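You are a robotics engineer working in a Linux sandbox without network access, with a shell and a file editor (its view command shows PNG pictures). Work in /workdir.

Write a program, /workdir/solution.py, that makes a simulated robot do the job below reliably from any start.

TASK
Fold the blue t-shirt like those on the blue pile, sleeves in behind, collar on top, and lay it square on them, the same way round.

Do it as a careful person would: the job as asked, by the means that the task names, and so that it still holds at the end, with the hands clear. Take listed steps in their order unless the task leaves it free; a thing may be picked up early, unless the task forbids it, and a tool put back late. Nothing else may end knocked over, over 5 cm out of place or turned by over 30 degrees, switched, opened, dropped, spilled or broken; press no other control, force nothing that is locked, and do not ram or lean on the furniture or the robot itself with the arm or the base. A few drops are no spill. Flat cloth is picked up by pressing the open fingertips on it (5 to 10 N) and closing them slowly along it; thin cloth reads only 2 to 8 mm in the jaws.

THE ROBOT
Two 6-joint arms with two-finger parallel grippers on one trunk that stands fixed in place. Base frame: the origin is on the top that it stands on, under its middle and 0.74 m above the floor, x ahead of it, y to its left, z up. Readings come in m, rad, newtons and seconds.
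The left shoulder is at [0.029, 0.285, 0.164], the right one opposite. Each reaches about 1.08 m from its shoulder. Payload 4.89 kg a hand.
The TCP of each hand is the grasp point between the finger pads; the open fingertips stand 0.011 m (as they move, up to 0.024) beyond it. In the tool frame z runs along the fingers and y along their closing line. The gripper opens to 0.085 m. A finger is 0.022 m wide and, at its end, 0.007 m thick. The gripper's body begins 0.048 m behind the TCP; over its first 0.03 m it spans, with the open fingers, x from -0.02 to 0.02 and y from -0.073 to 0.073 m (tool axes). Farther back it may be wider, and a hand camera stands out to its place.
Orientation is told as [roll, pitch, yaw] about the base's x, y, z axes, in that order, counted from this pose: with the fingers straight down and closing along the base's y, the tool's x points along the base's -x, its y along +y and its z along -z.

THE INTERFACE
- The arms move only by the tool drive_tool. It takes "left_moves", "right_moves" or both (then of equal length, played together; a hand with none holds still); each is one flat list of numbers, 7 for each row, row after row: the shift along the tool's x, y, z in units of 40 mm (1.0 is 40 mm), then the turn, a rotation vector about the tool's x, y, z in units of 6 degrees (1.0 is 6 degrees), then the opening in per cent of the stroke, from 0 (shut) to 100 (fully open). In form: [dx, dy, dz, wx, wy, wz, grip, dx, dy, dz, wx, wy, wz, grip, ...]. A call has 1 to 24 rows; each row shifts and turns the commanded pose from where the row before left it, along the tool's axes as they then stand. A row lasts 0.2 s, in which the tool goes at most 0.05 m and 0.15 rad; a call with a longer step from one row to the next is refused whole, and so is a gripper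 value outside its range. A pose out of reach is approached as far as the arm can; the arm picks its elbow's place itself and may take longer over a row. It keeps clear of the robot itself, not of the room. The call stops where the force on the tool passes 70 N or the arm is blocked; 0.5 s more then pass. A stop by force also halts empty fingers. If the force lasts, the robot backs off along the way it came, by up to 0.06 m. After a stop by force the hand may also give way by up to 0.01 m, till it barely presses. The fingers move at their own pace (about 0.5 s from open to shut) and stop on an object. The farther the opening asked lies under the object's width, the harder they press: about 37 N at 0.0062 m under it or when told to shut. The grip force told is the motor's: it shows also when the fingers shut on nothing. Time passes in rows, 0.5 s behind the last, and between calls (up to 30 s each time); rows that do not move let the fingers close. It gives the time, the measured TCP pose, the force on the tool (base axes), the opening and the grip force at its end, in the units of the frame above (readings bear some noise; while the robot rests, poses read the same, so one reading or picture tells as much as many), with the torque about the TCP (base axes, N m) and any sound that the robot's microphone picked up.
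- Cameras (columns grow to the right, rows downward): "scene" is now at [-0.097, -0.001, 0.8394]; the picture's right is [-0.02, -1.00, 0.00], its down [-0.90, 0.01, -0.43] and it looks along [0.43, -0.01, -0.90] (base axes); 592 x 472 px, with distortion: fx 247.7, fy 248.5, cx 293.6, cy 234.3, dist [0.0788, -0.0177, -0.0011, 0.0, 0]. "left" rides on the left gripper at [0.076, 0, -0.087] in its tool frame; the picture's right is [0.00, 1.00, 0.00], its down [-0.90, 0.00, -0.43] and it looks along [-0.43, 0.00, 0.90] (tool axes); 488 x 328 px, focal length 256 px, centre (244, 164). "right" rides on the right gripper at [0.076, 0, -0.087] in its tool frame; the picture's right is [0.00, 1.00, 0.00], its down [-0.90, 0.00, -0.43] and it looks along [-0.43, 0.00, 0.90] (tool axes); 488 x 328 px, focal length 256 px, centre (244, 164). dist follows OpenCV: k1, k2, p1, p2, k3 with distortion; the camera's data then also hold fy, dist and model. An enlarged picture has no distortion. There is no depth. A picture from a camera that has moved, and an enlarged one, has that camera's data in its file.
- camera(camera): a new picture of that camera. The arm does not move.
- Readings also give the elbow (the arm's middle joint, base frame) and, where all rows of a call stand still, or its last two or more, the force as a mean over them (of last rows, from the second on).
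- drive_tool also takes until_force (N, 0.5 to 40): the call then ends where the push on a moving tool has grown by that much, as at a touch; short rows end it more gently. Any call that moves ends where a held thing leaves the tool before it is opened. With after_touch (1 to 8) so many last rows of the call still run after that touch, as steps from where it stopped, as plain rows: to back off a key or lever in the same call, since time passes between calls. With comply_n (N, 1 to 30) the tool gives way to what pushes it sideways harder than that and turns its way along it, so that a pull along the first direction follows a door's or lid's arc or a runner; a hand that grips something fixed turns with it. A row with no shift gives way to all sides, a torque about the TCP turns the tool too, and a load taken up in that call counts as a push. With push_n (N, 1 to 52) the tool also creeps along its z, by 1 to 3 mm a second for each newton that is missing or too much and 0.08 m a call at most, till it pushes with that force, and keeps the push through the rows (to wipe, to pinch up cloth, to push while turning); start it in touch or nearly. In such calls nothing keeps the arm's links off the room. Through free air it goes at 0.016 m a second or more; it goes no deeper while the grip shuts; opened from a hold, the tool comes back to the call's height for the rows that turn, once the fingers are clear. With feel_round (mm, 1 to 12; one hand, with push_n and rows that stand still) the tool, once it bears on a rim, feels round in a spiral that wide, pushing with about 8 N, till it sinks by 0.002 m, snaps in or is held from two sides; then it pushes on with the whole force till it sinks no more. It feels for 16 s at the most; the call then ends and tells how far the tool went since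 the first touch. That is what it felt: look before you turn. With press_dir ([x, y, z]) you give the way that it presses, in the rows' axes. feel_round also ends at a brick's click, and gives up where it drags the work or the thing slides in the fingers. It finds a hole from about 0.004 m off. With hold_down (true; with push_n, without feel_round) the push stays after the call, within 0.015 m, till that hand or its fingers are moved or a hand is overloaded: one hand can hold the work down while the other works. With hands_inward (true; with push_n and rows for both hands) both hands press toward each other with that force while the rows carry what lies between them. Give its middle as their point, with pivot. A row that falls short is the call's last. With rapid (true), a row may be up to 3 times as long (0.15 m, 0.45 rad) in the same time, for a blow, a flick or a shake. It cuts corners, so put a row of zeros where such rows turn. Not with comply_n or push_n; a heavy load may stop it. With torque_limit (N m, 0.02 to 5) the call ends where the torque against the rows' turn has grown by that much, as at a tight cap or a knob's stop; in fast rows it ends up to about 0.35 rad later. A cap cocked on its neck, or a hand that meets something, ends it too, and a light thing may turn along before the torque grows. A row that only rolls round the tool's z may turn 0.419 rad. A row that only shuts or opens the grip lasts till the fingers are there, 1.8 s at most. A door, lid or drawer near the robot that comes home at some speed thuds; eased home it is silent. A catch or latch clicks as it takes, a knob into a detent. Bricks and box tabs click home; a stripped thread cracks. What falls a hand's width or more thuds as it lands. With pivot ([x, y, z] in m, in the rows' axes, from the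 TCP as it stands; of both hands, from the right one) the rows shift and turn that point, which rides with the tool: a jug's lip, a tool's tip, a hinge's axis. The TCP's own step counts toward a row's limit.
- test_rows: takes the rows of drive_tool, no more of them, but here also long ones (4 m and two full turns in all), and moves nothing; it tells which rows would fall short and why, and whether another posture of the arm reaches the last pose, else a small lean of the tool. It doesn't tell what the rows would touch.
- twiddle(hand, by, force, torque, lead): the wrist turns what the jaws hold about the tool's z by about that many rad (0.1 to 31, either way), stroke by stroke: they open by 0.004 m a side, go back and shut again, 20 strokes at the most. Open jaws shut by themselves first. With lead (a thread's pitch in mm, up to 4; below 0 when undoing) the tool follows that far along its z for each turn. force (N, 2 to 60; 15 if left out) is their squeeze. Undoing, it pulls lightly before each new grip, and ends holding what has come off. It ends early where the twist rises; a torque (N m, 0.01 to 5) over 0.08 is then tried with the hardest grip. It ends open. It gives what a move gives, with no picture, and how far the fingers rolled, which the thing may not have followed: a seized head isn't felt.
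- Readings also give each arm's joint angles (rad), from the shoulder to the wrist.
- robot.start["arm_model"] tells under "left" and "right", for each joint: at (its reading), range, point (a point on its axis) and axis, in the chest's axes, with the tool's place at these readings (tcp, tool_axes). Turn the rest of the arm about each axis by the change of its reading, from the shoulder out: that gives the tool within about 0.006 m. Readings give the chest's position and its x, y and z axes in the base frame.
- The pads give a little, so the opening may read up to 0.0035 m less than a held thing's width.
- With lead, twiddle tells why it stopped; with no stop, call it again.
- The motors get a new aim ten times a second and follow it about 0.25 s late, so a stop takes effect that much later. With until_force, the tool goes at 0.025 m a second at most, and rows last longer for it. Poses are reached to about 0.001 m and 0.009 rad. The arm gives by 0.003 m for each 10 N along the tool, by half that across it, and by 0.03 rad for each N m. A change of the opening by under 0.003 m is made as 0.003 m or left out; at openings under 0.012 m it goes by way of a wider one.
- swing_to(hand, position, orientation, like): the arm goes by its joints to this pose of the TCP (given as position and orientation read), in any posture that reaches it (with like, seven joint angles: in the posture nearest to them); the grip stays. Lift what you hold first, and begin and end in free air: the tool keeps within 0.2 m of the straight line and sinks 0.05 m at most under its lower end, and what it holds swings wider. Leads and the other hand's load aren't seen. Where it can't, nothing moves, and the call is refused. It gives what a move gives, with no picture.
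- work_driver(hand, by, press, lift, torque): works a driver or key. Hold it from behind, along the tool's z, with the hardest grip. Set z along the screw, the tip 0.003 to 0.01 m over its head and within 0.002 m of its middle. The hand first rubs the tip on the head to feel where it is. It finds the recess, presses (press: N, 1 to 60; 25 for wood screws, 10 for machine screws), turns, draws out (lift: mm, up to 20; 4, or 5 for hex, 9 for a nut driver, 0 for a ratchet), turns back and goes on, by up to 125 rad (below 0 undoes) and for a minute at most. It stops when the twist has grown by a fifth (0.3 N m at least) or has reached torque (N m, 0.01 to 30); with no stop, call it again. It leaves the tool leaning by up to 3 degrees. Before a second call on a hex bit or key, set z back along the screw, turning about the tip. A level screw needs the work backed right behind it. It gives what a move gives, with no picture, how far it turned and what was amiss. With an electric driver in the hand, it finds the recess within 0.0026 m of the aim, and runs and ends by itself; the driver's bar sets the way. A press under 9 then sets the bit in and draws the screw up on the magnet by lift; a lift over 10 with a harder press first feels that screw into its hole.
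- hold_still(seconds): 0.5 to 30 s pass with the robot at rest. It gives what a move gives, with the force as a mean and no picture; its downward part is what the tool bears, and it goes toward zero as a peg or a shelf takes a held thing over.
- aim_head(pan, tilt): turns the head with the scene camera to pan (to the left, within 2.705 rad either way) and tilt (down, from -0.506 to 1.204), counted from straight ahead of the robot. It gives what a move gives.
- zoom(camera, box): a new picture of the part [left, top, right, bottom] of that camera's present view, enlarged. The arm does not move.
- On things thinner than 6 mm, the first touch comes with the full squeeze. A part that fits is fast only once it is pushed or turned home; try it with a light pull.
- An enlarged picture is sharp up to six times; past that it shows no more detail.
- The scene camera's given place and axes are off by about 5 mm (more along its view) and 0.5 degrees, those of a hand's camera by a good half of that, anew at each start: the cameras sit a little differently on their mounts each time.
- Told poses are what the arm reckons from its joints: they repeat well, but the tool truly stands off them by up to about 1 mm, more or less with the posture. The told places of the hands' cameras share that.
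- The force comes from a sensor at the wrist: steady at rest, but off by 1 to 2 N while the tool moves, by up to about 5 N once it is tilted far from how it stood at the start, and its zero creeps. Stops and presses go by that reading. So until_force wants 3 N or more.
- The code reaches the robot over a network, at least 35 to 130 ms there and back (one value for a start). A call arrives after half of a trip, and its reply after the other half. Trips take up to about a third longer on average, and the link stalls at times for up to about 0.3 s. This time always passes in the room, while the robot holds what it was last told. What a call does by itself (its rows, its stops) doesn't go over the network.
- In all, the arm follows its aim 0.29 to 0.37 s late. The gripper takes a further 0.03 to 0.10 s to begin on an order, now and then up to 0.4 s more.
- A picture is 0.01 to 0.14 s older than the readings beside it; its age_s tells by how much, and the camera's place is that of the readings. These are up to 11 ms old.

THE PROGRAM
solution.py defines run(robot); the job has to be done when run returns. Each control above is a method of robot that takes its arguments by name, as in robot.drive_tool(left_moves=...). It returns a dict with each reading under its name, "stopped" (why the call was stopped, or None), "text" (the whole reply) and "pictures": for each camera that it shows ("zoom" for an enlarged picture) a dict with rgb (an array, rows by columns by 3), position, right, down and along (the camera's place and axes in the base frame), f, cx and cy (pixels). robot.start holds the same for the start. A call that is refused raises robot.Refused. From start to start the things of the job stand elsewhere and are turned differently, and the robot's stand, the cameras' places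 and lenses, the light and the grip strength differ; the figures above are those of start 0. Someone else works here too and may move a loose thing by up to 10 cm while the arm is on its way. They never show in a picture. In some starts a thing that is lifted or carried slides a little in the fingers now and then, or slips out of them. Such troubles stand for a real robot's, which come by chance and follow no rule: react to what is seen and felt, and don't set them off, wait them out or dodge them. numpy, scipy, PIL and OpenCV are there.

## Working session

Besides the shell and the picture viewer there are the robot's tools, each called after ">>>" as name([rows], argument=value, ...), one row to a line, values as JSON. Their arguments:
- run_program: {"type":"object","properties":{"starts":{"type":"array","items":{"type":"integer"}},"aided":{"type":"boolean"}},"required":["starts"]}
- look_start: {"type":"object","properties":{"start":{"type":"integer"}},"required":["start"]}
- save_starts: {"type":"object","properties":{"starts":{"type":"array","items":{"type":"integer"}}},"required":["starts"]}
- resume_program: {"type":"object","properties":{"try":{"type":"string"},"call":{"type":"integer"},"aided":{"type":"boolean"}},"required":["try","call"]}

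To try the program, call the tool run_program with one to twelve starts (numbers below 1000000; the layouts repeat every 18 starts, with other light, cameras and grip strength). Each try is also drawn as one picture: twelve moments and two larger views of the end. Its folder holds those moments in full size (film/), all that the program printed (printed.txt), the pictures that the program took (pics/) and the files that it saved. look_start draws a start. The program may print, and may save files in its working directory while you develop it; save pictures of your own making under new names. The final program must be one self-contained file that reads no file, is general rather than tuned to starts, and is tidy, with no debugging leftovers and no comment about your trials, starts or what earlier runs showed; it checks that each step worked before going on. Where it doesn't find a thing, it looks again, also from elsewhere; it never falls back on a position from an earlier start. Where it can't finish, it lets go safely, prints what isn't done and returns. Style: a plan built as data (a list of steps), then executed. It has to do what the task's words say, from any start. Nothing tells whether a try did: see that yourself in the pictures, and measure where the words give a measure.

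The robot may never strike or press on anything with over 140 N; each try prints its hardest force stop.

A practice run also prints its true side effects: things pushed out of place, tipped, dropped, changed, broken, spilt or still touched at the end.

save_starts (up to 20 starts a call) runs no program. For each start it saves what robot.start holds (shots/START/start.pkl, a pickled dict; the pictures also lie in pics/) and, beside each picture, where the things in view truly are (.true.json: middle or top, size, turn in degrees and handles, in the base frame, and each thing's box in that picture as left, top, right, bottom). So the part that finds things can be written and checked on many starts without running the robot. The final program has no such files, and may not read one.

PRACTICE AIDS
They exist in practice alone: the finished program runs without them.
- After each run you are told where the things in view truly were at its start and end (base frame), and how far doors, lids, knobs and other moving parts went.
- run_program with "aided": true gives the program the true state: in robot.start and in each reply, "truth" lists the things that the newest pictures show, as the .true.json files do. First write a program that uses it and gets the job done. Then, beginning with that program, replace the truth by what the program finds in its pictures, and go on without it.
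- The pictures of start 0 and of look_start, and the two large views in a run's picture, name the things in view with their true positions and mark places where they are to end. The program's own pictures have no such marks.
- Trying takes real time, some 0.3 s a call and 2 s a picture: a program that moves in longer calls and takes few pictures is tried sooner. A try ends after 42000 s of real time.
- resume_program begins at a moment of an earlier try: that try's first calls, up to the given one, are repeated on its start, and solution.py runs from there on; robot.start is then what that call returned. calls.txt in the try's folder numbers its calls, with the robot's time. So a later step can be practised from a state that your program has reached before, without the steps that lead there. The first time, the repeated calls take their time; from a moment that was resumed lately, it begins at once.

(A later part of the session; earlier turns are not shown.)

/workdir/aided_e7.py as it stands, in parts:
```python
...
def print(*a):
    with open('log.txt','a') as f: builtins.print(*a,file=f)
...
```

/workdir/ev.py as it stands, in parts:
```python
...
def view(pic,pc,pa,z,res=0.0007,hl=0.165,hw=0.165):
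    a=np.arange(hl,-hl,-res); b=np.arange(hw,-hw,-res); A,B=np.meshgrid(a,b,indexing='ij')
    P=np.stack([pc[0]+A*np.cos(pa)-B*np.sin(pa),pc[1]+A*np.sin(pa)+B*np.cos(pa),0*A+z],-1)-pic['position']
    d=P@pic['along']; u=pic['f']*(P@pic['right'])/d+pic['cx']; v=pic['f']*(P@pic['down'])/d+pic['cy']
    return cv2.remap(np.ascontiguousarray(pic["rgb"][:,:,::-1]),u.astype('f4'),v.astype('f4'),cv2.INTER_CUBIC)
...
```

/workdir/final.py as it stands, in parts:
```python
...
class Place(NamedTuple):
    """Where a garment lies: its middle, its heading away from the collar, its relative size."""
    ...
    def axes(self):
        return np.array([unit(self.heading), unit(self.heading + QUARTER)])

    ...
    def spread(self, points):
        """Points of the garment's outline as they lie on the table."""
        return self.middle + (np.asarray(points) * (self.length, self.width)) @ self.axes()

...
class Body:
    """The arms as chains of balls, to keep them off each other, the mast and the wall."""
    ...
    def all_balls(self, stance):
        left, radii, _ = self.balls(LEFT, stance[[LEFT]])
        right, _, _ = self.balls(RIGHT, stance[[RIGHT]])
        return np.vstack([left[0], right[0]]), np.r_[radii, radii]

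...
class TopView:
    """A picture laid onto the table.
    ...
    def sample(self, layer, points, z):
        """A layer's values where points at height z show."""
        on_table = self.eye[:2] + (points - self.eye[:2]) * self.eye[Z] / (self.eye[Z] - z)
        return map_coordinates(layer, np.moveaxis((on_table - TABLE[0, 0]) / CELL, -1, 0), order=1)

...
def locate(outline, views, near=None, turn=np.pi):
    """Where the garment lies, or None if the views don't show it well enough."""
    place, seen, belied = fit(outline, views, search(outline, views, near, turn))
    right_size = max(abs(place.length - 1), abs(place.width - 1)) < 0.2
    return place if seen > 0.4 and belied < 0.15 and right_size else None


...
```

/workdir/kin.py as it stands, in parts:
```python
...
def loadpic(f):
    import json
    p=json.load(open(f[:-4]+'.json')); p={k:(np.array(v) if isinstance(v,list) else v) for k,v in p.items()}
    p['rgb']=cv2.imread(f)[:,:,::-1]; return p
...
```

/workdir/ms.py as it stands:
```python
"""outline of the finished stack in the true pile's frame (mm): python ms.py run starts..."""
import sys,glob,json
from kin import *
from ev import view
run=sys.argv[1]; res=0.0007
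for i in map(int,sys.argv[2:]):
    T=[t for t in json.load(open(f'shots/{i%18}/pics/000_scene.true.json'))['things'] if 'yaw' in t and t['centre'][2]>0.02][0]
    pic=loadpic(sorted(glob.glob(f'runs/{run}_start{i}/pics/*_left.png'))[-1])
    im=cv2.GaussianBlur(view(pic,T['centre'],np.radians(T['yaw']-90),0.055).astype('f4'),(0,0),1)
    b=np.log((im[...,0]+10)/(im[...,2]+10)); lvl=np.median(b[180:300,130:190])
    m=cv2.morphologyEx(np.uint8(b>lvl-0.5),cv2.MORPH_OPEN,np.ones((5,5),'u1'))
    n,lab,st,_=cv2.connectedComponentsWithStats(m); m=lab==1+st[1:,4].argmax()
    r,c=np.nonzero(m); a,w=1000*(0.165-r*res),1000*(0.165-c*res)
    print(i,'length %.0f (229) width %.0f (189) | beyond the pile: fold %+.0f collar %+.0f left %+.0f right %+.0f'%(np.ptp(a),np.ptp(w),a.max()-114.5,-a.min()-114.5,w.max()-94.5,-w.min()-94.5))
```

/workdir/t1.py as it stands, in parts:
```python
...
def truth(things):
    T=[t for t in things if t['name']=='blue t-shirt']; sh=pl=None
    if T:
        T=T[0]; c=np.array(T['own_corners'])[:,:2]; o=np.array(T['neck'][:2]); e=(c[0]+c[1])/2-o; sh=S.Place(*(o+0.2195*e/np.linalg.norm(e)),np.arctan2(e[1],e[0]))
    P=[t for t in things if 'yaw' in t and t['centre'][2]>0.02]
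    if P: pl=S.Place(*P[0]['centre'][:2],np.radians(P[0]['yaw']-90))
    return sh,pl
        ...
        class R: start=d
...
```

View /workdir/my/close.png

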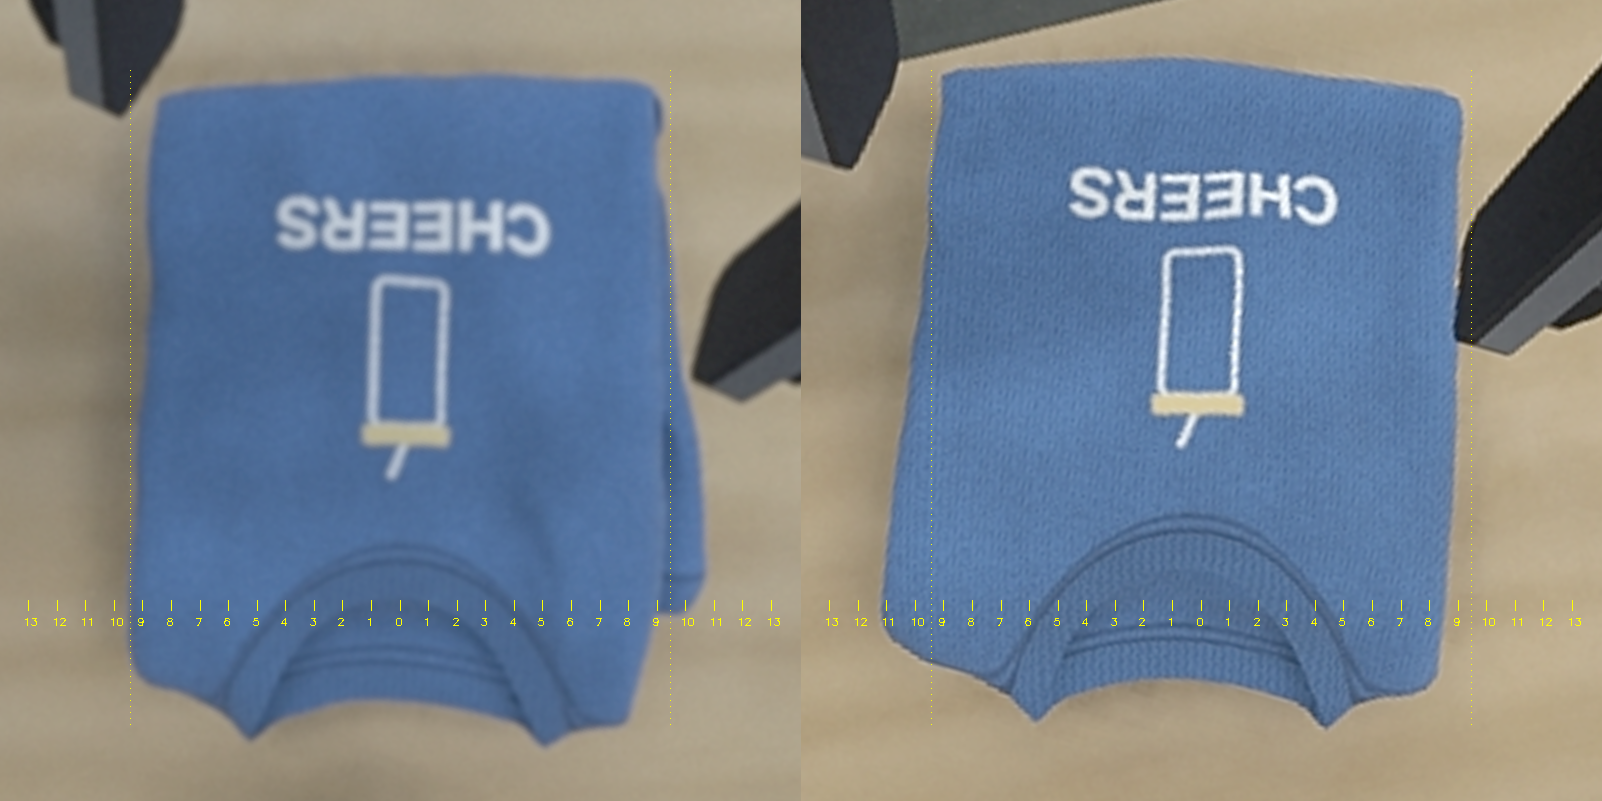

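>>> run_program(starts=[4101,15872,29430,61234,88817,140905,233336,318642,405519,571113,702468,845307])

```text
start 4101: the program ran to its end; ended at 110 s after 60 calls; force stops 0; side effects: none; picture: runs/018_start4101/film.png
truly, at the start (base frame, m): blue t-shirt middle [0.274, -0.036, 0.002], its own corners (two of the hem, then the upper outer ends) [[0.507, -0.2, 0.002], [0.504, 0.133, 0.002], [0.157, 0.215, 0.003], [0.162, -0.29, 0.003]], the middle of its top edge [0.071, -0.038, 0.002], 100% lying open; folded blue t-shirt middle [0.35, 0.389, 0.031], turned 113.0 degrees; folded blue t-shirt middle [0.342, 0.382, 0.01], turned 110.0 degrees
truly, at the end (base frame, m): blue t-shirt middle [0.36, 0.392, 0.053], its own corners (two of the hem, then the upper outer ends) [[0.278, 0.322, 0.048], [0.284, 0.377, 0.054], [0.349, 0.33, 0.055], [0.314, 0.383, 0.056]], the middle of its top edge [0.259, 0.344, 0.043], 27% lying open; folded blue t-shirt middle [0.35, 0.389, 0.031], turned 113.0 degrees; folded blue t-shirt middle [0.342, 0.382, 0.01], turned 110.0 degrees
The shirt lies folded on the pile.

start 15872: the program ran to its end; ended at 108 s after 60 calls; force stops 0; side effects: none; picture: runs/018_start15872/film.png
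truly, at the start (base frame, m): blue t-shirt middle [0.304, -0.078, 0.002], its own corners (two of the hem, then the upper outer ends) [[0.552, -0.218, 0.002], [0.516, 0.113, 0.002], [0.162, 0.16, 0.003], [0.218, -0.341, 0.003]], the middle of its top edge [0.102, -0.1, 0.002], 100% lying open; folded blue t-shirt middle [0.411, 0.4, 0.031], turned 77.0 degrees; folded blue t-shirt middle [0.401, 0.401, 0.01], turned 74.0 degrees
truly, at the end (base frame, m): blue t-shirt middle [0.423, 0.396, 0.053], its own corners (two of the hem, then the upper outer ends) [[0.318, 0.382, 0.047], [0.338, 0.461, 0.049], [0.377, 0.356, 0.057], [0.384, 0.403, 0.047]], the middle of its top edge [0.315, 0.421, 0.043], 28% lying open; folded blue t-shirt middle [0.411, 0.4, 0.031], turned 77.0 degrees; folded blue t-shirt middle [0.401, 0.401, 0.01], turned 74.0 degrees
The shirt lies folded on the pile.

start 29430: the program ran to its end; ended at 108 s after 60 calls; force stops 0; side effects: none; picture: runs/018_start29430/film.png
truly, at the start (base frame, m): blue t-shirt middle [0.303, -0.078, 0.002], its own corners (two of the hem, then the upper outer ends) [[0.505, -0.279, 0.002], [0.558, 0.049, 0.002], [0.23, 0.189, 0.003], [0.149, -0.309, 0.003]], the middle of its top edge [0.103, -0.046, 0.002], 100% lying open; folded blue t-shirt middle [0.402, 0.343, 0.031], turned 85.0 degrees; folded blue t-shirt middle [0.392, 0.345, 0.01], turned 82.0 degrees
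truly, at the end (base frame, m): blue t-shirt middle [0.41, 0.344, 0.053], its own corners (two of the hem, then the upper outer ends) [[0.316, 0.325, 0.052], [0.339, 0.382, 0.05], [0.359, 0.309, 0.055], [0.365, 0.341, 0.047]], the middle of its top edge [0.295, 0.349, 0.043], 29% lying open; folded blue t-shirt middle [0.402, 0.343, 0.031], turned 85.0 degrees; folded blue t-shirt middle [0.392, 0.345, 0.01], turned 82.0 degrees
The shirt lies folded on the pile.

start 61234: the program ran to its end; ended at 106 s after 60 calls; force stops 0; side effects: none; picture: runs/018_start61234/film.png
truly, at the start (base frame, m): blue t-shirt middle [0.306, -0.027, 0.002], its own corners (two of the hem, then the upper outer ends) [[0.538, -0.192, 0.002], [0.536, 0.141, 0.002], [0.19, 0.224, 0.003], [0.193, -0.28, 0.003]], the middle of its top edge [0.103, -0.028, 0.002], 100% lying open; folded blue t-shirt middle [0.324, 0.398, 0.031], turned 77.0 degrees; folded blue t-shirt middle [0.315, 0.399, 0.01], turned 74.0 degrees
truly, at the end (base frame, m): blue t-shirt middle [0.336, 0.399, 0.054], its own corners (two of the hem, then the upper outer ends) [[0.24, 0.397, 0.044], [0.26, 0.455, 0.048], [0.289, 0.36, 0.055], [0.296, 0.401, 0.047]], the middle of its top edge [0.227, 0.423, 0.043], 28% lying open; folded blue t-shirt middle [0.324, 0.398, 0.031], turned 77.0 degrees; folded blue t-shirt middle [0.315, 0.399, 0.01], turned 74.0 degrees
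The shirt lies folded on the pile.

start 88817: the program ran to its end; ended at 110 s after 60 calls; force stops 0; side effects: none; picture: runs/018_start88817/film.png
truly, at the start (base frame, m): blue t-shirt middle [0.309, -0.005, 0.002], its own corners (two of the hem, then the upper outer ends) [[0.54, -0.172, 0.002], [0.54, 0.161, 0.002], [0.194, 0.247, 0.003], [0.194, -0.257, 0.003]], the middle of its top edge [0.106, -0.005, 0.002], 100% lying open; folded blue t-shirt middle [0.396, 0.384, 0.031], turned 84.0 degrees; folded blue t-shirt middle [0.386, 0.386, 0.01], turned 81.0 degrees
truly, at the end (base frame, m): blue t-shirt middle [0.41, 0.379, 0.052], its own corners (two of the hem, then the upper outer ends) [[0.307, 0.353, 0.046], [0.329, 0.424, 0.048], [0.351, 0.345, 0.056], [0.372, 0.381, 0.048]], the middle of its top edge [0.295, 0.383, 0.043], 29% lying open; folded blue t-shirt middle [0.396, 0.384, 0.031], turned 84.0 degrees; folded blue t-shirt middle [0.386, 0.386, 0.01], turned 81.0 degrees
The shirt lies folded on the pile.

start 140905: the program ran to its end; ended at 107 s after 60 calls; force stops 0; side effects: none; picture: runs/018_start140905/film.png
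truly, at the start (base frame, m): blue t-shirt middle [0.309, 0.045, 0.002], its own corners (two of the hem, then the upper outer ends) [[0.54, -0.122, 0.002], [0.54, 0.211, 0.002], [0.194, 0.297, 0.003], [0.194, -0.207, 0.003]], the middle of its top edge [0.106, 0.045, 0.002], 100% lying open; folded blue t-shirt middle [0.316, 0.467, 0.031], turned 109.0 degrees; folded blue t-shirt middle [0.307, 0.457, 0.01], turned 107.0 degrees
truly, at the end (base frame, m): blue t-shirt middle [0.327, 0.473, 0.053], its own corners (two of the hem, then the upper outer ends) [[0.244, 0.417, 0.048], [0.239, 0.469, 0.05], [0.307, 0.414, 0.057], [0.284, 0.466, 0.048]], the middle of its top edge [0.223, 0.433, 0.043], 28% lying open; folded blue t-shirt middle [0.316, 0.467, 0.031], turned 109.0 degrees; folded blue t-shirt middle [0.307, 0.457, 0.01], turned 107.0 degrees
The shirt lies folded on the pile.

start 233336: the program ran to its end; ended at 105 s after 60 calls; force stops 0; side effects: none; picture: runs/018_start233336/film.png
truly, at the start (base frame, m): blue t-shirt middle [0.306, -0.064, 0.002], its own corners (two of the hem, then the upper outer ends) [[0.536, -0.232, 0.002], [0.539, 0.101, 0.002], [0.193, 0.189, 0.003], [0.19, -0.315, 0.003]], the middle of its top edge [0.103, -0.063, 0.002], 100% lying open; folded blue t-shirt middle [0.394, 0.398, 0.031], turned 103.0 degrees; folded blue t-shirt middle [0.383, 0.385, 0.01], turned 100.0 degrees
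truly, at the end (base frame, m): blue t-shirt middle [0.403, 0.403, 0.053], its own corners (two of the hem, then the upper outer ends) [[0.315, 0.348, 0.046], [0.313, 0.423, 0.049], [0.37, 0.347, 0.056], [0.366, 0.393, 0.047]], the middle of its top edge [0.289, 0.375, 0.043], 29% lying open; folded blue t-shirt middle [0.394, 0.398, 0.031], turned 103.0 degrees; folded blue t-shirt middle [0.383, 0.385, 0.01], turned 100.0 degrees
The shirt lies folded on the pile.

start 318642: the program ran to its end; ended at 106 s after 60 calls; force stops 0; side effects: none; picture: runs/018_start318642/film.png
truly, at the start (base frame, m): blue t-shirt middle [0.309, -0.005, 0.002], its own corners (two of the hem, then the upper outer ends) [[0.54, -0.172, 0.002], [0.54, 0.161, 0.002], [0.194, 0.247, 0.003], [0.194, -0.257, 0.003]], the middle of its top edge [0.106, -0.005, 0.002], 100% lying open; folded blue t-shirt middle [0.377, 0.37, 0.031], turned 86.0 degrees; folded blue t-shirt middle [0.367, 0.371, 0.01], turned 83.0 degrees
truly, at the end (base frame, m): blue t-shirt middle [0.391, 0.372, 0.053], its own corners (two of the hem, then the upper outer ends) [[0.312, 0.357, 0.051], [0.298, 0.422, 0.046], [0.346, 0.33, 0.062], [0.352, 0.382, 0.047]], the middle of its top edge [0.279, 0.375, 0.043], 28% lying open; folded blue t-shirt middle [0.377, 0.37, 0.031], turned 86.0 degrees; folded blue t-shirt middle [0.367, 0.371, 0.01], turned 83.0 degrees
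The shirt lies folded on the pile.

start 405519: the program ran to its end; ended at 108 s after 60 calls; force stops 0; side effects: none; picture: runs/018_start405519/film.png
truly, at the start (base frame, m): blue t-shirt middle [0.274, -0.036, 0.002], its own corners (two of the hem, then the upper outer ends) [[0.507, -0.2, 0.002], [0.504, 0.133, 0.002], [0.157, 0.215, 0.003], [0.162, -0.29, 0.003]], the middle of its top edge [0.071, -0.038, 0.002], 100% lying open; folded blue t-shirt middle [0.35, 0.389, 0.031], turned 113.0 degrees; folded blue t-shirt middle [0.342, 0.382, 0.01], turned 110.0 degrees
truly, at the end (base frame, m): blue t-shirt middle [0.358, 0.39, 0.053], its own corners (two of the hem, then the upper outer ends) [[0.306, 0.301, 0.046], [0.26, 0.397, 0.047], [0.327, 0.331, 0.054], [0.323, 0.371, 0.049]], the middle of its top edge [0.258, 0.347, 0.043], 30% lying open; folded blue t-shirt middle [0.342, 0.382, 0.01], turned 110.0 degrees
The shirt lies folded on the pile.

start 571113: the program ran to its end; ended at 109 s after 60 calls; force stops 0; side effects: none; picture: runs/018_start571113/film.png
truly, at the start (base frame, m): blue t-shirt middle [0.283, -0.041, 0.002], its own corners (two of the hem, then the upper outer ends) [[0.514, -0.208, 0.002], [0.515, 0.125, 0.002], [0.169, 0.211, 0.003], [0.168, -0.293, 0.003]], the middle of its top edge [0.08, -0.041, 0.002], 100% lying open; folded blue t-shirt middle [0.405, 0.357, 0.031], turned 88.0 degrees; folded blue t-shirt middle [0.395, 0.356, 0.01], turned 86.0 degrees
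truly, at the end (base frame, m): blue t-shirt middle [0.411, 0.354, 0.052], its own corners (two of the hem, then the upper outer ends) [[0.307, 0.306, 0.046], [0.323, 0.415, 0.046], [0.343, 0.332, 0.049], [0.367, 0.398, 0.05]], the middle of its top edge [0.301, 0.33, 0.044], 29% lying open; folded blue t-shirt middle [0.405, 0.357, 0.031], turned 88.0 degrees; folded blue t-shirt middle [0.395, 0.356, 0.01], turned 86.0 degrees
The shirt lies folded on the pile.

start 702468: the program ran to its end; ended at 104 s after 60 calls; force stops 0; side effects: none; picture: runs/018_start702468/film.png
truly, at the start (base frame, m): blue t-shirt middle [0.303, -0.078, 0.002], its own corners (two of the hem, then the upper outer ends) [[0.505, -0.279, 0.002], [0.558, 0.049, 0.002], [0.23, 0.189, 0.003], [0.149, -0.309, 0.003]], the middle of its top edge [0.103, -0.046, 0.002], 100% lying open; folded blue t-shirt middle [0.402, 0.343, 0.031], turned 85.0 degrees; folded blue t-shirt middle [0.392, 0.345, 0.01], turned 82.0 degrees
truly, at the end (base frame, m): blue t-shirt middle [0.411, 0.345, 0.054], its own corners (two of the hem, then the upper outer ends) [[0.324, 0.336, 0.048], [0.316, 0.383, 0.049], [0.369, 0.309, 0.061], [0.367, 0.337, 0.05]], the middle of its top edge [0.301, 0.351, 0.043], 28% lying open; folded blue t-shirt middle [0.402, 0.343, 0.031], turned 85.0 degrees; folded blue t-shirt middle [0.392, 0.345, 0.01], turned 82.0 degrees
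The shirt lies folded on the pile.

start 845307: the program ran to its end; ended at 106 s after 60 calls; force stops 0; side effects: none; picture: runs/018_start845307/film.png
truly, at the start (base frame, m): blue t-shirt middle [0.283, -0.041, 0.002], its own corners (two of the hem, then the upper outer ends) [[0.514, -0.208, 0.002], [0.515, 0.125, 0.002], [0.169, 0.211, 0.003], [0.168, -0.293, 0.003]], the middle of its top edge [0.08, -0.041, 0.002], 100% lying open; folded blue t-shirt middle [0.405, 0.357, 0.031], turned 88.0 degrees; folded blue t-shirt middle [0.395, 0.356, 0.01], turned 86.0 degrees
truly, at the end (base frame, m): blue t-shirt middle [0.424, 0.359, 0.053], its own corners (two of the hem, then the upper outer ends) [[0.333, 0.332, 0.046], [0.341, 0.417, 0.046], [0.364, 0.329, 0.057], [0.377, 0.378, 0.046]], the middle of its top edge [0.309, 0.351, 0.043], 28% lying open; folded blue t-shirt middle [0.405, 0.357, 0.031], turned 88.0 degrees; folded blue t-shirt middle [0.395, 0.356, 0.01], turned 86.0 degrees
The shirt lies folded on the pile.
```

```bash
cd /workdir; SS="4101 15872 29430 61234 88817 140905 233336 318642 405519 571113 702468 845307"; python ms.py 018 $SS; python ev.py 018 left $SS
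```

```text
4101 length 223 (229) width 188 (189) | beyond the pile: fold -9 collar +3 left -2 right +1
15872 length 226 (229) width 192 (189) | beyond the pile: fold +3 collar -6 left +1 right +2
29430 length 227 (229) width 196 (189) | beyond the pile: fold -3 collar +1 left +5 right +2
61234 length 225 (229) width 196 (189) | beyond the pile: fold -3 collar -1 left +11 right -4
88817 length 232 (229) width 195 (189) | beyond the pile: fold +7 collar -4 left -2 right +9
140905 length 230 (229) width 190 (189) | beyond the pile: fold +4 collar -2 left +3 right -2
233336 length 229 (229) width 193 (189) | beyond the pile: fold -4 collar +4 left +5 right -1
318642 length 231 (229) width 194 (189) | beyond the pile: fold +4 collar -2 left +4 right +1
405519 length 227 (229) width 195 (189) | beyond the pile: fold -5 collar +3 left -2 right +7
571113 length 233 (229) width 209 (189) | beyond the pile: fold +1 collar +3 left +7 right +14
702468 length 221 (229) width 189 (189) | beyond the pile: fold -9 collar +1 left +3 right -3
845307 length 229 (229) width 198 (189) | beyond the pile: fold +12 collar -12 left +9 right +0
```

View /workdir/my/m.png

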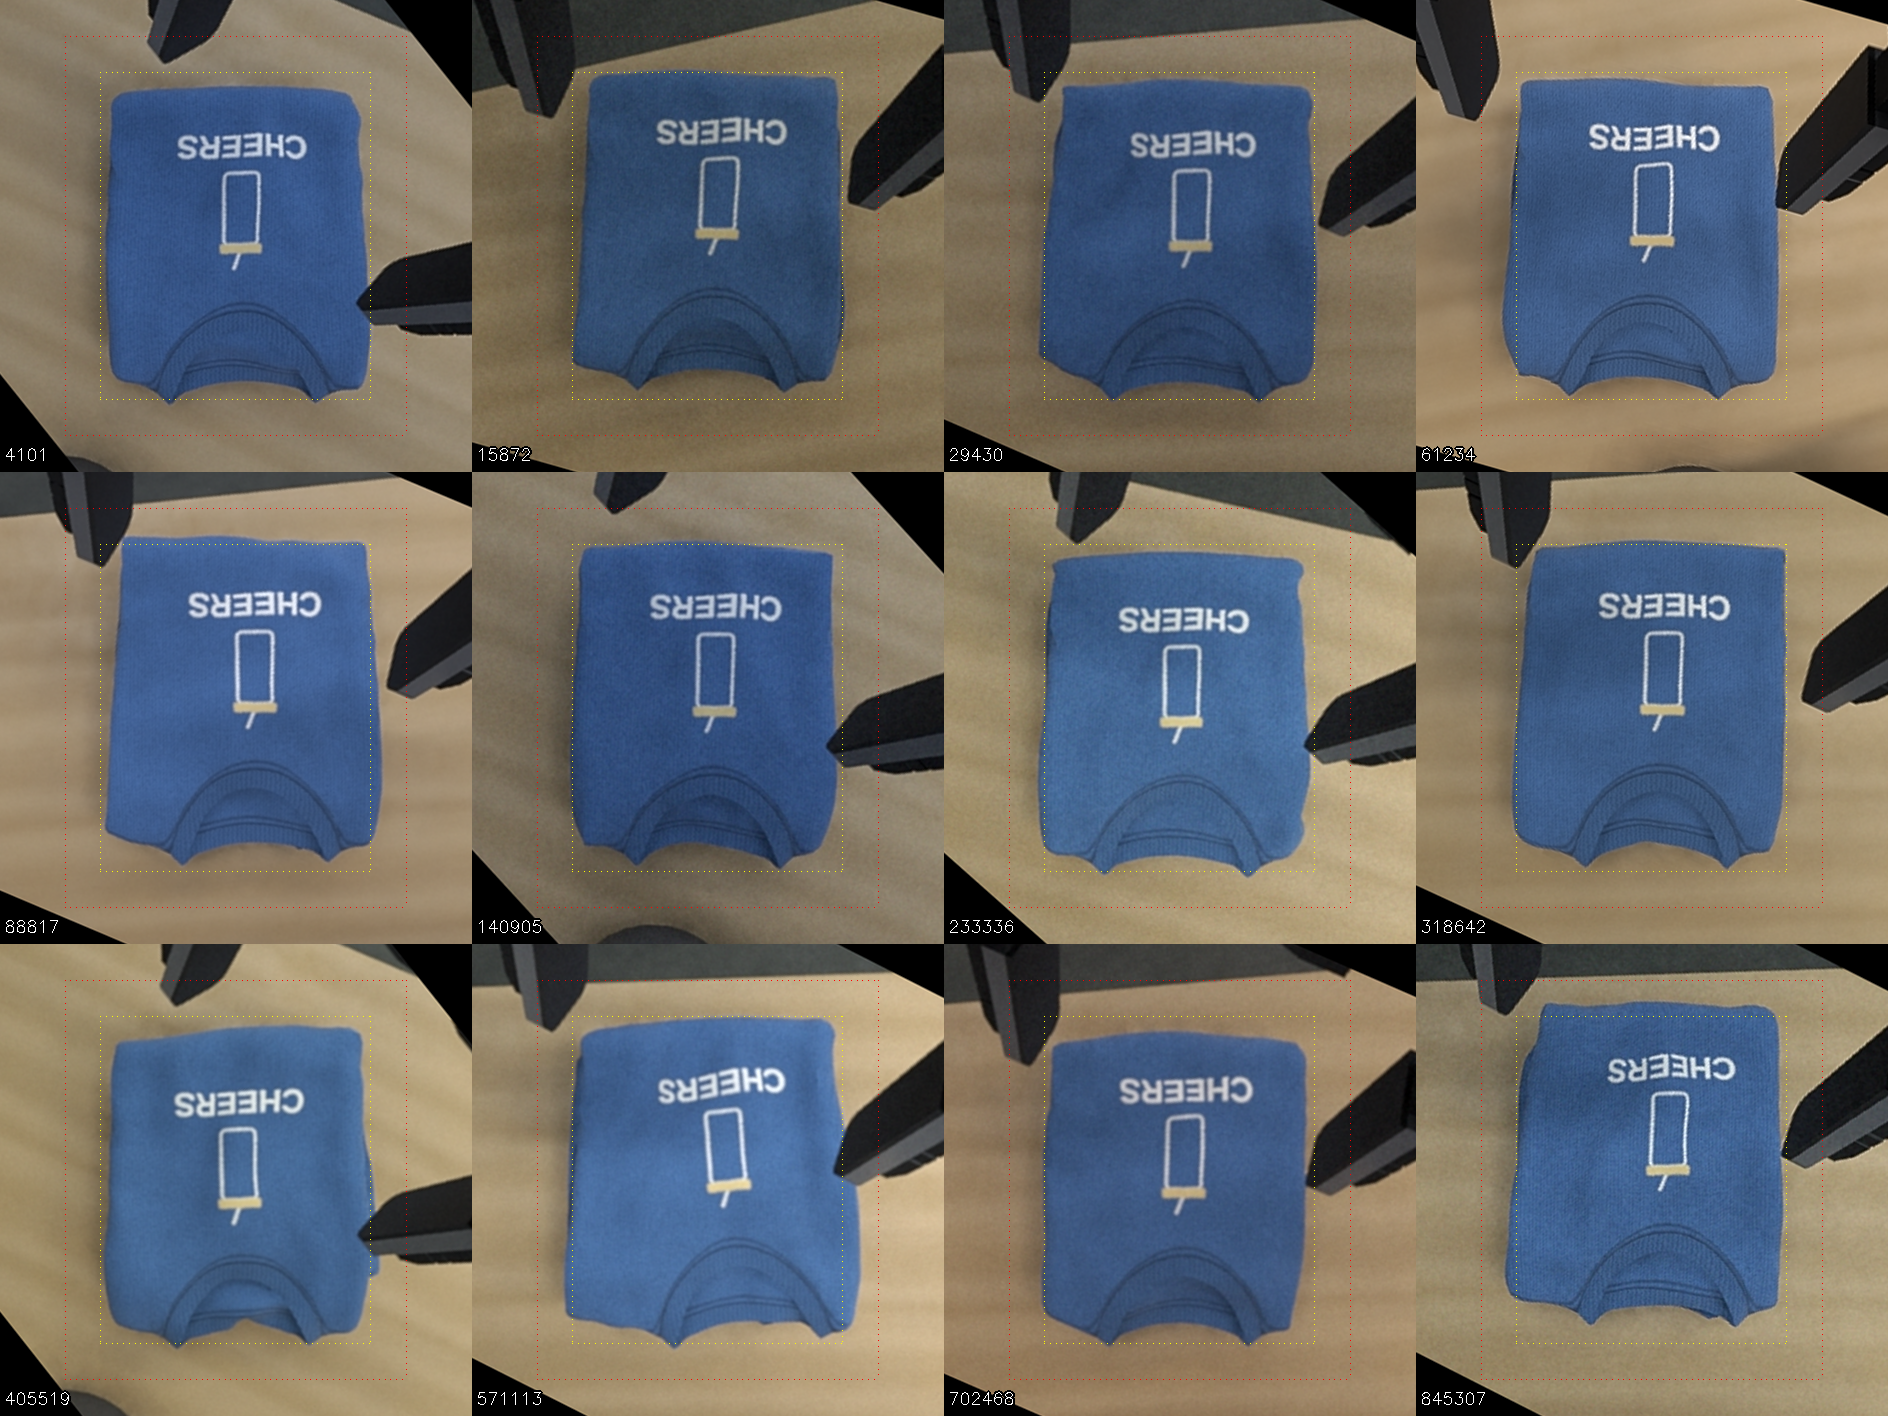

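```bash
cd /workdir && ls runs/018_start571113/pics | grep png | tr '\n' ' '; python - <<'E'
import glob,json
from kin import *
import final as S
rows=[]
def top(pic,c,h,z,hl,hw,res=0.001):
    from ev import view
    return view(pic,c,h,z,res,hl,hw)
for d in ('018_start571113','018_start845307','017_start482913','016_start2007'):
    P=lambda cam:sorted(glob.glob(f'runs/{d}/pics/*_{cam}.png'))
    sc=P('scene'); L=P('left'); R=P('right')
    hang=cv2.resize(cv2.imread(sc[3])[0:220,170:450],(420,330),interpolation=cv2.INTER_CUBIC)
    a=top(loadpic(L[3]),(0.45,-0.02),0,0.01,0.165,0.27)[:330]; b=top(loadpic(R[2]),(0.45,-0.02),0,0.01,0.165,0.27)[:330]
    c=cv2.resize(cv2.imread(sc[5])[30:250,130:410],(420,330),interpolation=cv2.INTER_CUBIC)
    r=np.hstack([hang,a,b,c]); r=np.uint8(255*(r/255.)**0.75); cv2.putText(r,d,(5,20),0,0.6,(0,255,255),2); rows.append(r)
cv2.imwrite('my/why.png',np.vstack(rows))
E
```

```text
000_left.png 000_right.png 000_scene.png 003_scene.png 005_left.png 008_left.png 009_right.png 010_scene.png 015_scene.png 023_left.png 024_right.png 027_left.png 028_right.png 029_scene.png 035_scene.png 042_left.png 074_left.png 
```

View /workdir/my/why.png

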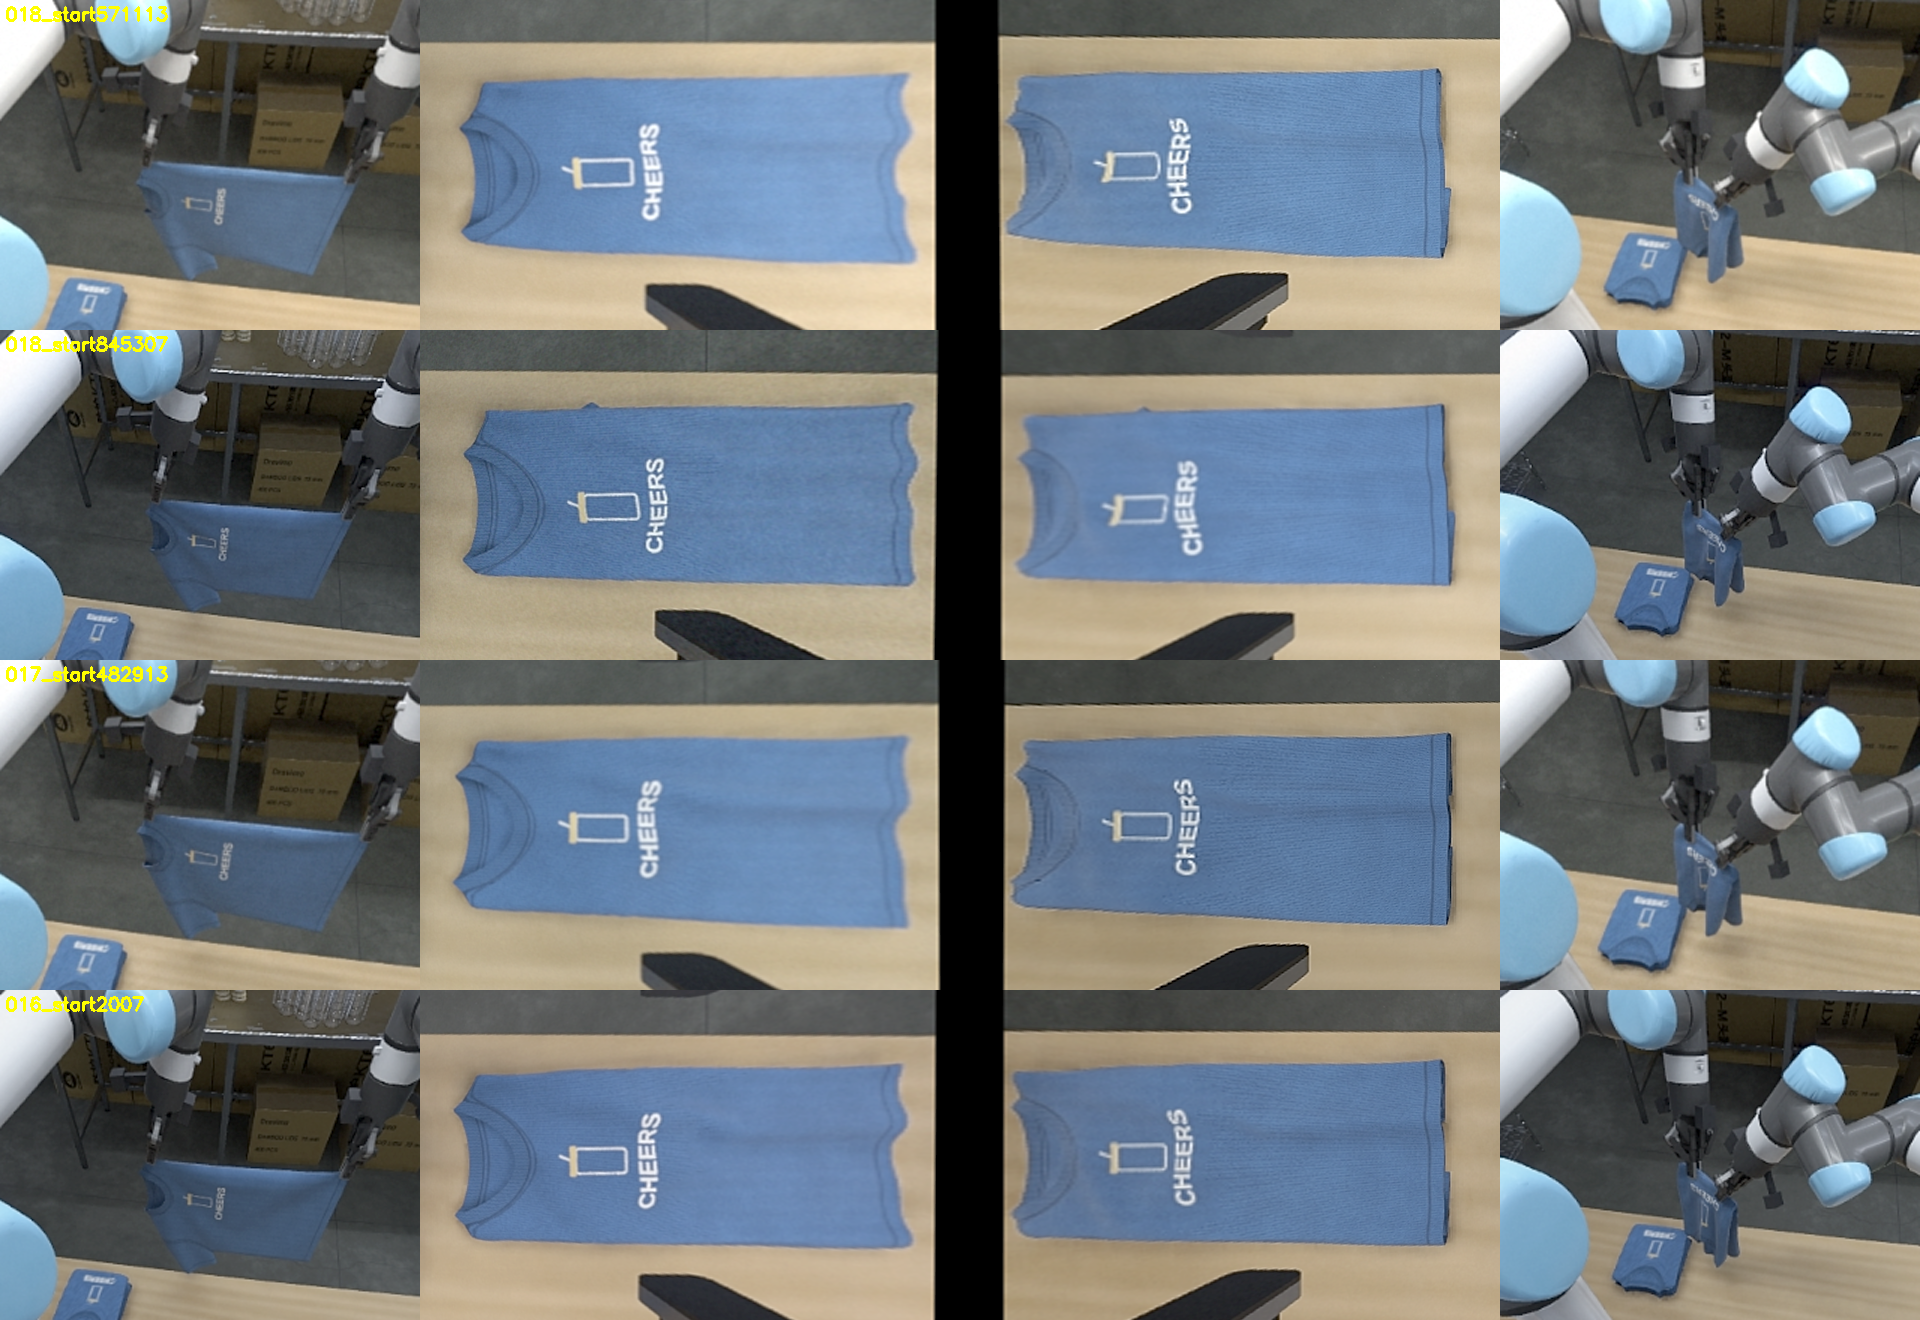

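```bash
cd /workdir && cat > t7.py <<'E'
import sys,glob,json,pickle,numpy as np
from kin import loadpic
import final as S
from t1 import truth
from scipy.spatial.transform import Rotation as R
Ct=np.array([[0,1,0],[-0.9026,0,-0.4305],[-0.4305,0,0.9026]]).T
def pose(p,grip):
    A=np.array([p['right'],p['down'],p['along']]).T@Ct.T; tcp=np.array(p['position'])-A@np.array([0.076,0,-0.087])
    return np.r_[tcp+S.TIP*A[:,2],R.from_matrix(A@S.DOWN).as_euler('ZXY'),grip]
for d in sorted(glob.glob('runs/01[678]_start*')):
    i=int(d.split('start')[1]); st=pickle.load(open(f'shots/{i%18}/start.pkl','rb')); B=S.Body(st)
    sh,_=truth(json.load(open(f'shots/{i%18}/pics/000_scene.true.json'))['things'])
    P=lambda cam:sorted(glob.glob(f'{d}/pics/*_{cam}.png'))
    L,Rr,sc=loadpic(P('left')[2]),loadpic(P('right')[1]),loadpic(P('scene')[2])
    c,r=B.all_balls(np.array([pose(L,36),pose(Rr,36)]))
    f=S.locate(S.SHIRT,[S.TopView(p,c,r) for p in (L,Rr,sc)],sh,0.7)
    e=(f._replace(width=1.0).spread(S.CREASE)-sh._replace(width=1,length=1).spread(S.CREASE))@sh.axes().T
    L,Rr=loadpic(P('left')[3]),loadpic(P('right')[2]); c,r=B.all_balls(np.array([pose(L,100),pose(Rr,100)]))
    V=[S.TopView(p,c,r) for p in (L,Rr)]; s=S.locate(S.STRIP,V,S.Place(0.45,-0.02,-S.QUARTER),0.7)
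    spots=np.mgrid[-0.13:0.03:0.002,-0.075:0.075:0.002].reshape(2,-1).T; li=V[0].sample(V[0].printed,s.spread(spots),0.012)
    print('%7d L%2d'%(i,i%18),'hold error mm (along, across) shoulder',np.round(1000*e[0]).astype(int),'hem',np.round(1000*e[1]).astype(int),'| print across %+.0f'%(1000*(li@spots/li.sum())[1]),'strip',np.round(s,3))
E
python t7.py
```

```text
   2000 L 2 hold error mm (along, across) shoulder [2 4] hem [-2  3] | print across -3 strip [ 0.451 -0.023 -1.575  0.985  0.994]
   2001 L 3 hold error mm (along, across) shoulder [ 0 -1] hem [0 2] | print across +0 strip [ 0.448 -0.023 -1.569  0.989  1.003]
   2002 L 4 hold error mm (along, across) shoulder [1 4] hem [1 2] | print across -1 strip [ 0.45  -0.017 -1.563  0.994  1.002]
   2003 L 5 hold error mm (along, across) shoulder [4 2] hem [0 1] | print across -3 strip [ 0.45  -0.019 -1.568  0.982  1.002]
   2004 L 6 hold error mm (along, across) shoulder [-6 -1] hem [-2  1] | print across -5 strip [ 0.448 -0.025 -1.565  1.002  1.021]
   2005 L 7 hold error mm (along, across) shoulder [-1  2] hem [-1  2] | print across -5 strip [ 0.448 -0.022 -1.565  0.988  1.004]
   2006 L 8 hold error mm (along, across) shoulder [-4  4] hem [2 5] | print across -3 strip [ 0.451 -0.022 -1.559  1.005  0.978]
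   2007 L 9 hold error mm (along, across) shoulder [-1  2] hem [3 2] | print across -4 strip [ 0.45  -0.019 -1.562  1.003  0.998]
   2008 L10 hold error mm (along, across) shoulder [0 0] hem [-2 -2] | print across -0 strip [ 0.449 -0.022 -1.566  0.988  1.017]
   2009 L11 hold error mm (along, across) shoulder [0 3] hem [-2  4] | print across -6 strip [ 0.452 -0.024 -1.563  0.993  0.979]
   2010 L12 hold error mm (along, across) shoulder [1 3] hem [4 1] | print across -1 strip [ 0.448 -0.021 -1.572  0.998  1.005]
   2011 L13 hold error mm (along, across) shoulder [-1  2] hem [1 0] | print across -4 strip [ 0.451 -0.02  -1.562  0.999  0.999]
 123458 L14 hold error mm (along, across) shoulder [1 3] hem [1 3] | print across -2 strip [ 0.45  -0.025 -1.569  0.995  0.998]
   2012 L14 hold error mm (along, across) shoulder [ 0 -4] hem [ 0 -2] | print across -0 strip [ 0.446 -0.023 -1.589  1.004  0.992]
   2013 L15 hold error mm (along, across) shoulder [-4  0] hem [3 0] | print across -6 strip [ 0.448 -0.023 -1.555  1.011  0.983]
   2014 L16 hold error mm (along, across) shoulder [-1 -2] hem [3 3] | print across -1 strip [ 0.446 -0.021 -1.572  1.004  1.025]
   2015 L17 hold error mm (along, across) shoulder [1 4] hem [1 4] | print across -4 strip [ 0.451 -0.019 -1.549  0.995  0.988]
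   2016 L 0 hold error mm (along, across) shoulder [3 3] hem [-1  3] | print across -4 strip [ 0.451 -0.028 -1.574  0.985  0.992]
   2017 L 1 hold error mm (along, across) shoulder [-2  5] hem [3 4] | print across -4 strip [ 0.451 -0.022 -1.576  1.004  0.989]
  35711 L17 hold error mm (along, across) shoulder [-2  3] hem [1 2] | print across -3 strip [ 0.451 -0.022 -1.56   1.     0.994]
 482913 L 9 hold error mm (along, across) shoulder [-4 -1] hem [5 1] | print across +0 strip [ 0.447 -0.022 -1.583  1.014  1.021]
 650021 L 5 hold error mm (along, across) shoulder [-1  2] hem [-2  1] | print across -2 strip [ 0.45  -0.018 -1.562  0.993  1.011]
  77140 L10 hold error mm (along, across) shoulder [3 2] hem [-1  2] | print across -2 strip [ 0.45  -0.024 -1.566  0.984  0.994]
 908877 L 3 hold error mm (along, across) shoulder [1 1] hem [2 2] | print across -3 strip [ 0.448 -0.023 -1.564  0.999  0.977]
 140905 L 1 hold error mm (along, across) shoulder [-1  4] hem [-4  5] | print across -6 strip [ 0.451 -0.022 -1.556  0.993  0.996]
  15872 L14 hold error mm (along, across) shoulder [2 2] hem [-1  3] | print across -7 strip [ 0.45  -0.022 -1.56   0.995  0.993]
 233336 L 2 hold error mm (along, across) shoulder [-1  1] hem [2 2] | print across -4 strip [ 0.45  -0.023 -1.561  1.004  0.992]
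  29430 L 0 hold error mm (along, across) shoulder [ 2 -1] hem [2 0] | print across -6 strip [ 0.448 -0.032 -1.56   0.994  1.002]
 318642 L 6 hold error mm (along, across) shoulder [0 0] hem [ 4 -1] | print across -4 strip [ 0.446 -0.023 -1.573  1.007  1.004]
 405519 L15 hold error mm (along, across) shoulder [ 0 -3] hem [0 1] | print across -1 strip [ 0.446 -0.025 -1.581  0.986  1.004]
   4101 L15 hold error mm (along, across) shoulder [-2 -1] hem [-2  1] | print across -6 strip [ 0.449 -0.022 -1.552  0.996  0.983]
 571113 L 9 hold error mm (along, across) shoulder [-2  5] hem [-2  6] | print across -6 strip [ 0.451 -0.023 -1.57   0.98   1.01 ]
  61234 L16 hold error mm (along, across) shoulder [-2  3] hem [1 0] | print across -4 strip [ 0.452 -0.024 -1.577  1.     1.   ]
 702468 L 0 hold error mm (along, across) shoulder [-2  2] hem [0 3] | print across -4 strip [ 0.448 -0.03  -1.571  0.997  0.999]
 845307 L 9 hold error mm (along, across) shoulder [4 3] hem [0 1] | print across -10 strip [ 0.45  -0.026 -1.571  0.99   0.981]
  88817 L 5 hold error mm (along, across) shoulder [ 4 -1] hem [2 0] | print across -5 strip [ 0.449 -0.024 -1.565  0.995  0.99 ]
```

```bash
cd /workdir && cmp solution.py final_016.py && echo "solution.py is the version of the 36 tries"; cat runs/01[678]_start*/printed.txt | sort | uniq -c; tail -25 solution.py
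```

```text
solution.py is the version of the 36 tries
     36 The shirt lies folded on the pile.
MAX_RETRIES = 5


def run(robot):
    job, index, retries = Job(robot), 0, 0
    actions = [step.action for step in PLAN]
    while index < len(PLAN):
        step = PLAN[index]
        try:
            step.action(job)
            index += 1
        except (Trouble, robot.Refused) as trouble:
            print(f'Could not {step.aim}: {trouble}.')
            retries += 1
            may_retry = step.retry_from is not None and retries <= MAX_RETRIES
            try:
                job.arms.let_go()
            except (Trouble, robot.Refused) as hindrance:
                print(f'Could not put the shirt down: {hindrance}.')
                may_retry = False
            if not may_retry:
                print('Not done:', '; '.join(left.aim for left in PLAN[index:]) + '.')
                return
            index = actions.index(step.retry_from)
    print('The shirt lies folded on the pile.')
```

```bash
cd /workdir && cmp solution.py final.py && echo same && python3 -c "import ast;ast.parse(open('solution.py').read());print('parses')" && wc -l solution.py && grep -nE "open\(|truth|pickle|imwrite|np\.load|np\.save" solution.py; sed -n 1,30p solution.py
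```

```text
same
parses
807 solution.py
"""Folds the blue t-shirt like those on the blue pile and lays it on them.

The shirt is pinched at both ends of one side crease, lifted, and laid down to and fro,
so that both sides and sleeves come to lie under it. This strip is pinched across its
middle, hangs folded in half, is draped onto the pile with its collar on top, and patted flat.
"""
from typing import Callable, NamedTuple, Optional

import cv2
import numpy as np
from numpy.lib.stride_tricks import sliding_window_view
from scipy.ndimage import map_coordinates
from scipy.spatial.transform import Rotation

HANDS = ('left', 'right')
LEFT, RIGHT = 0, 1
QUARTER = np.pi / 2
UP = np.array([0.0, 0.0, 1.0])


class Trouble(Exception):
    """A step did not do what it should."""


def unit(angle):
    return np.array([np.cos(angle), np.sin(angle)])


def wrapped(angle, around=0.0):
    return around + (angle - around + np.pi) % (2 * np.pi) - np.pi
```

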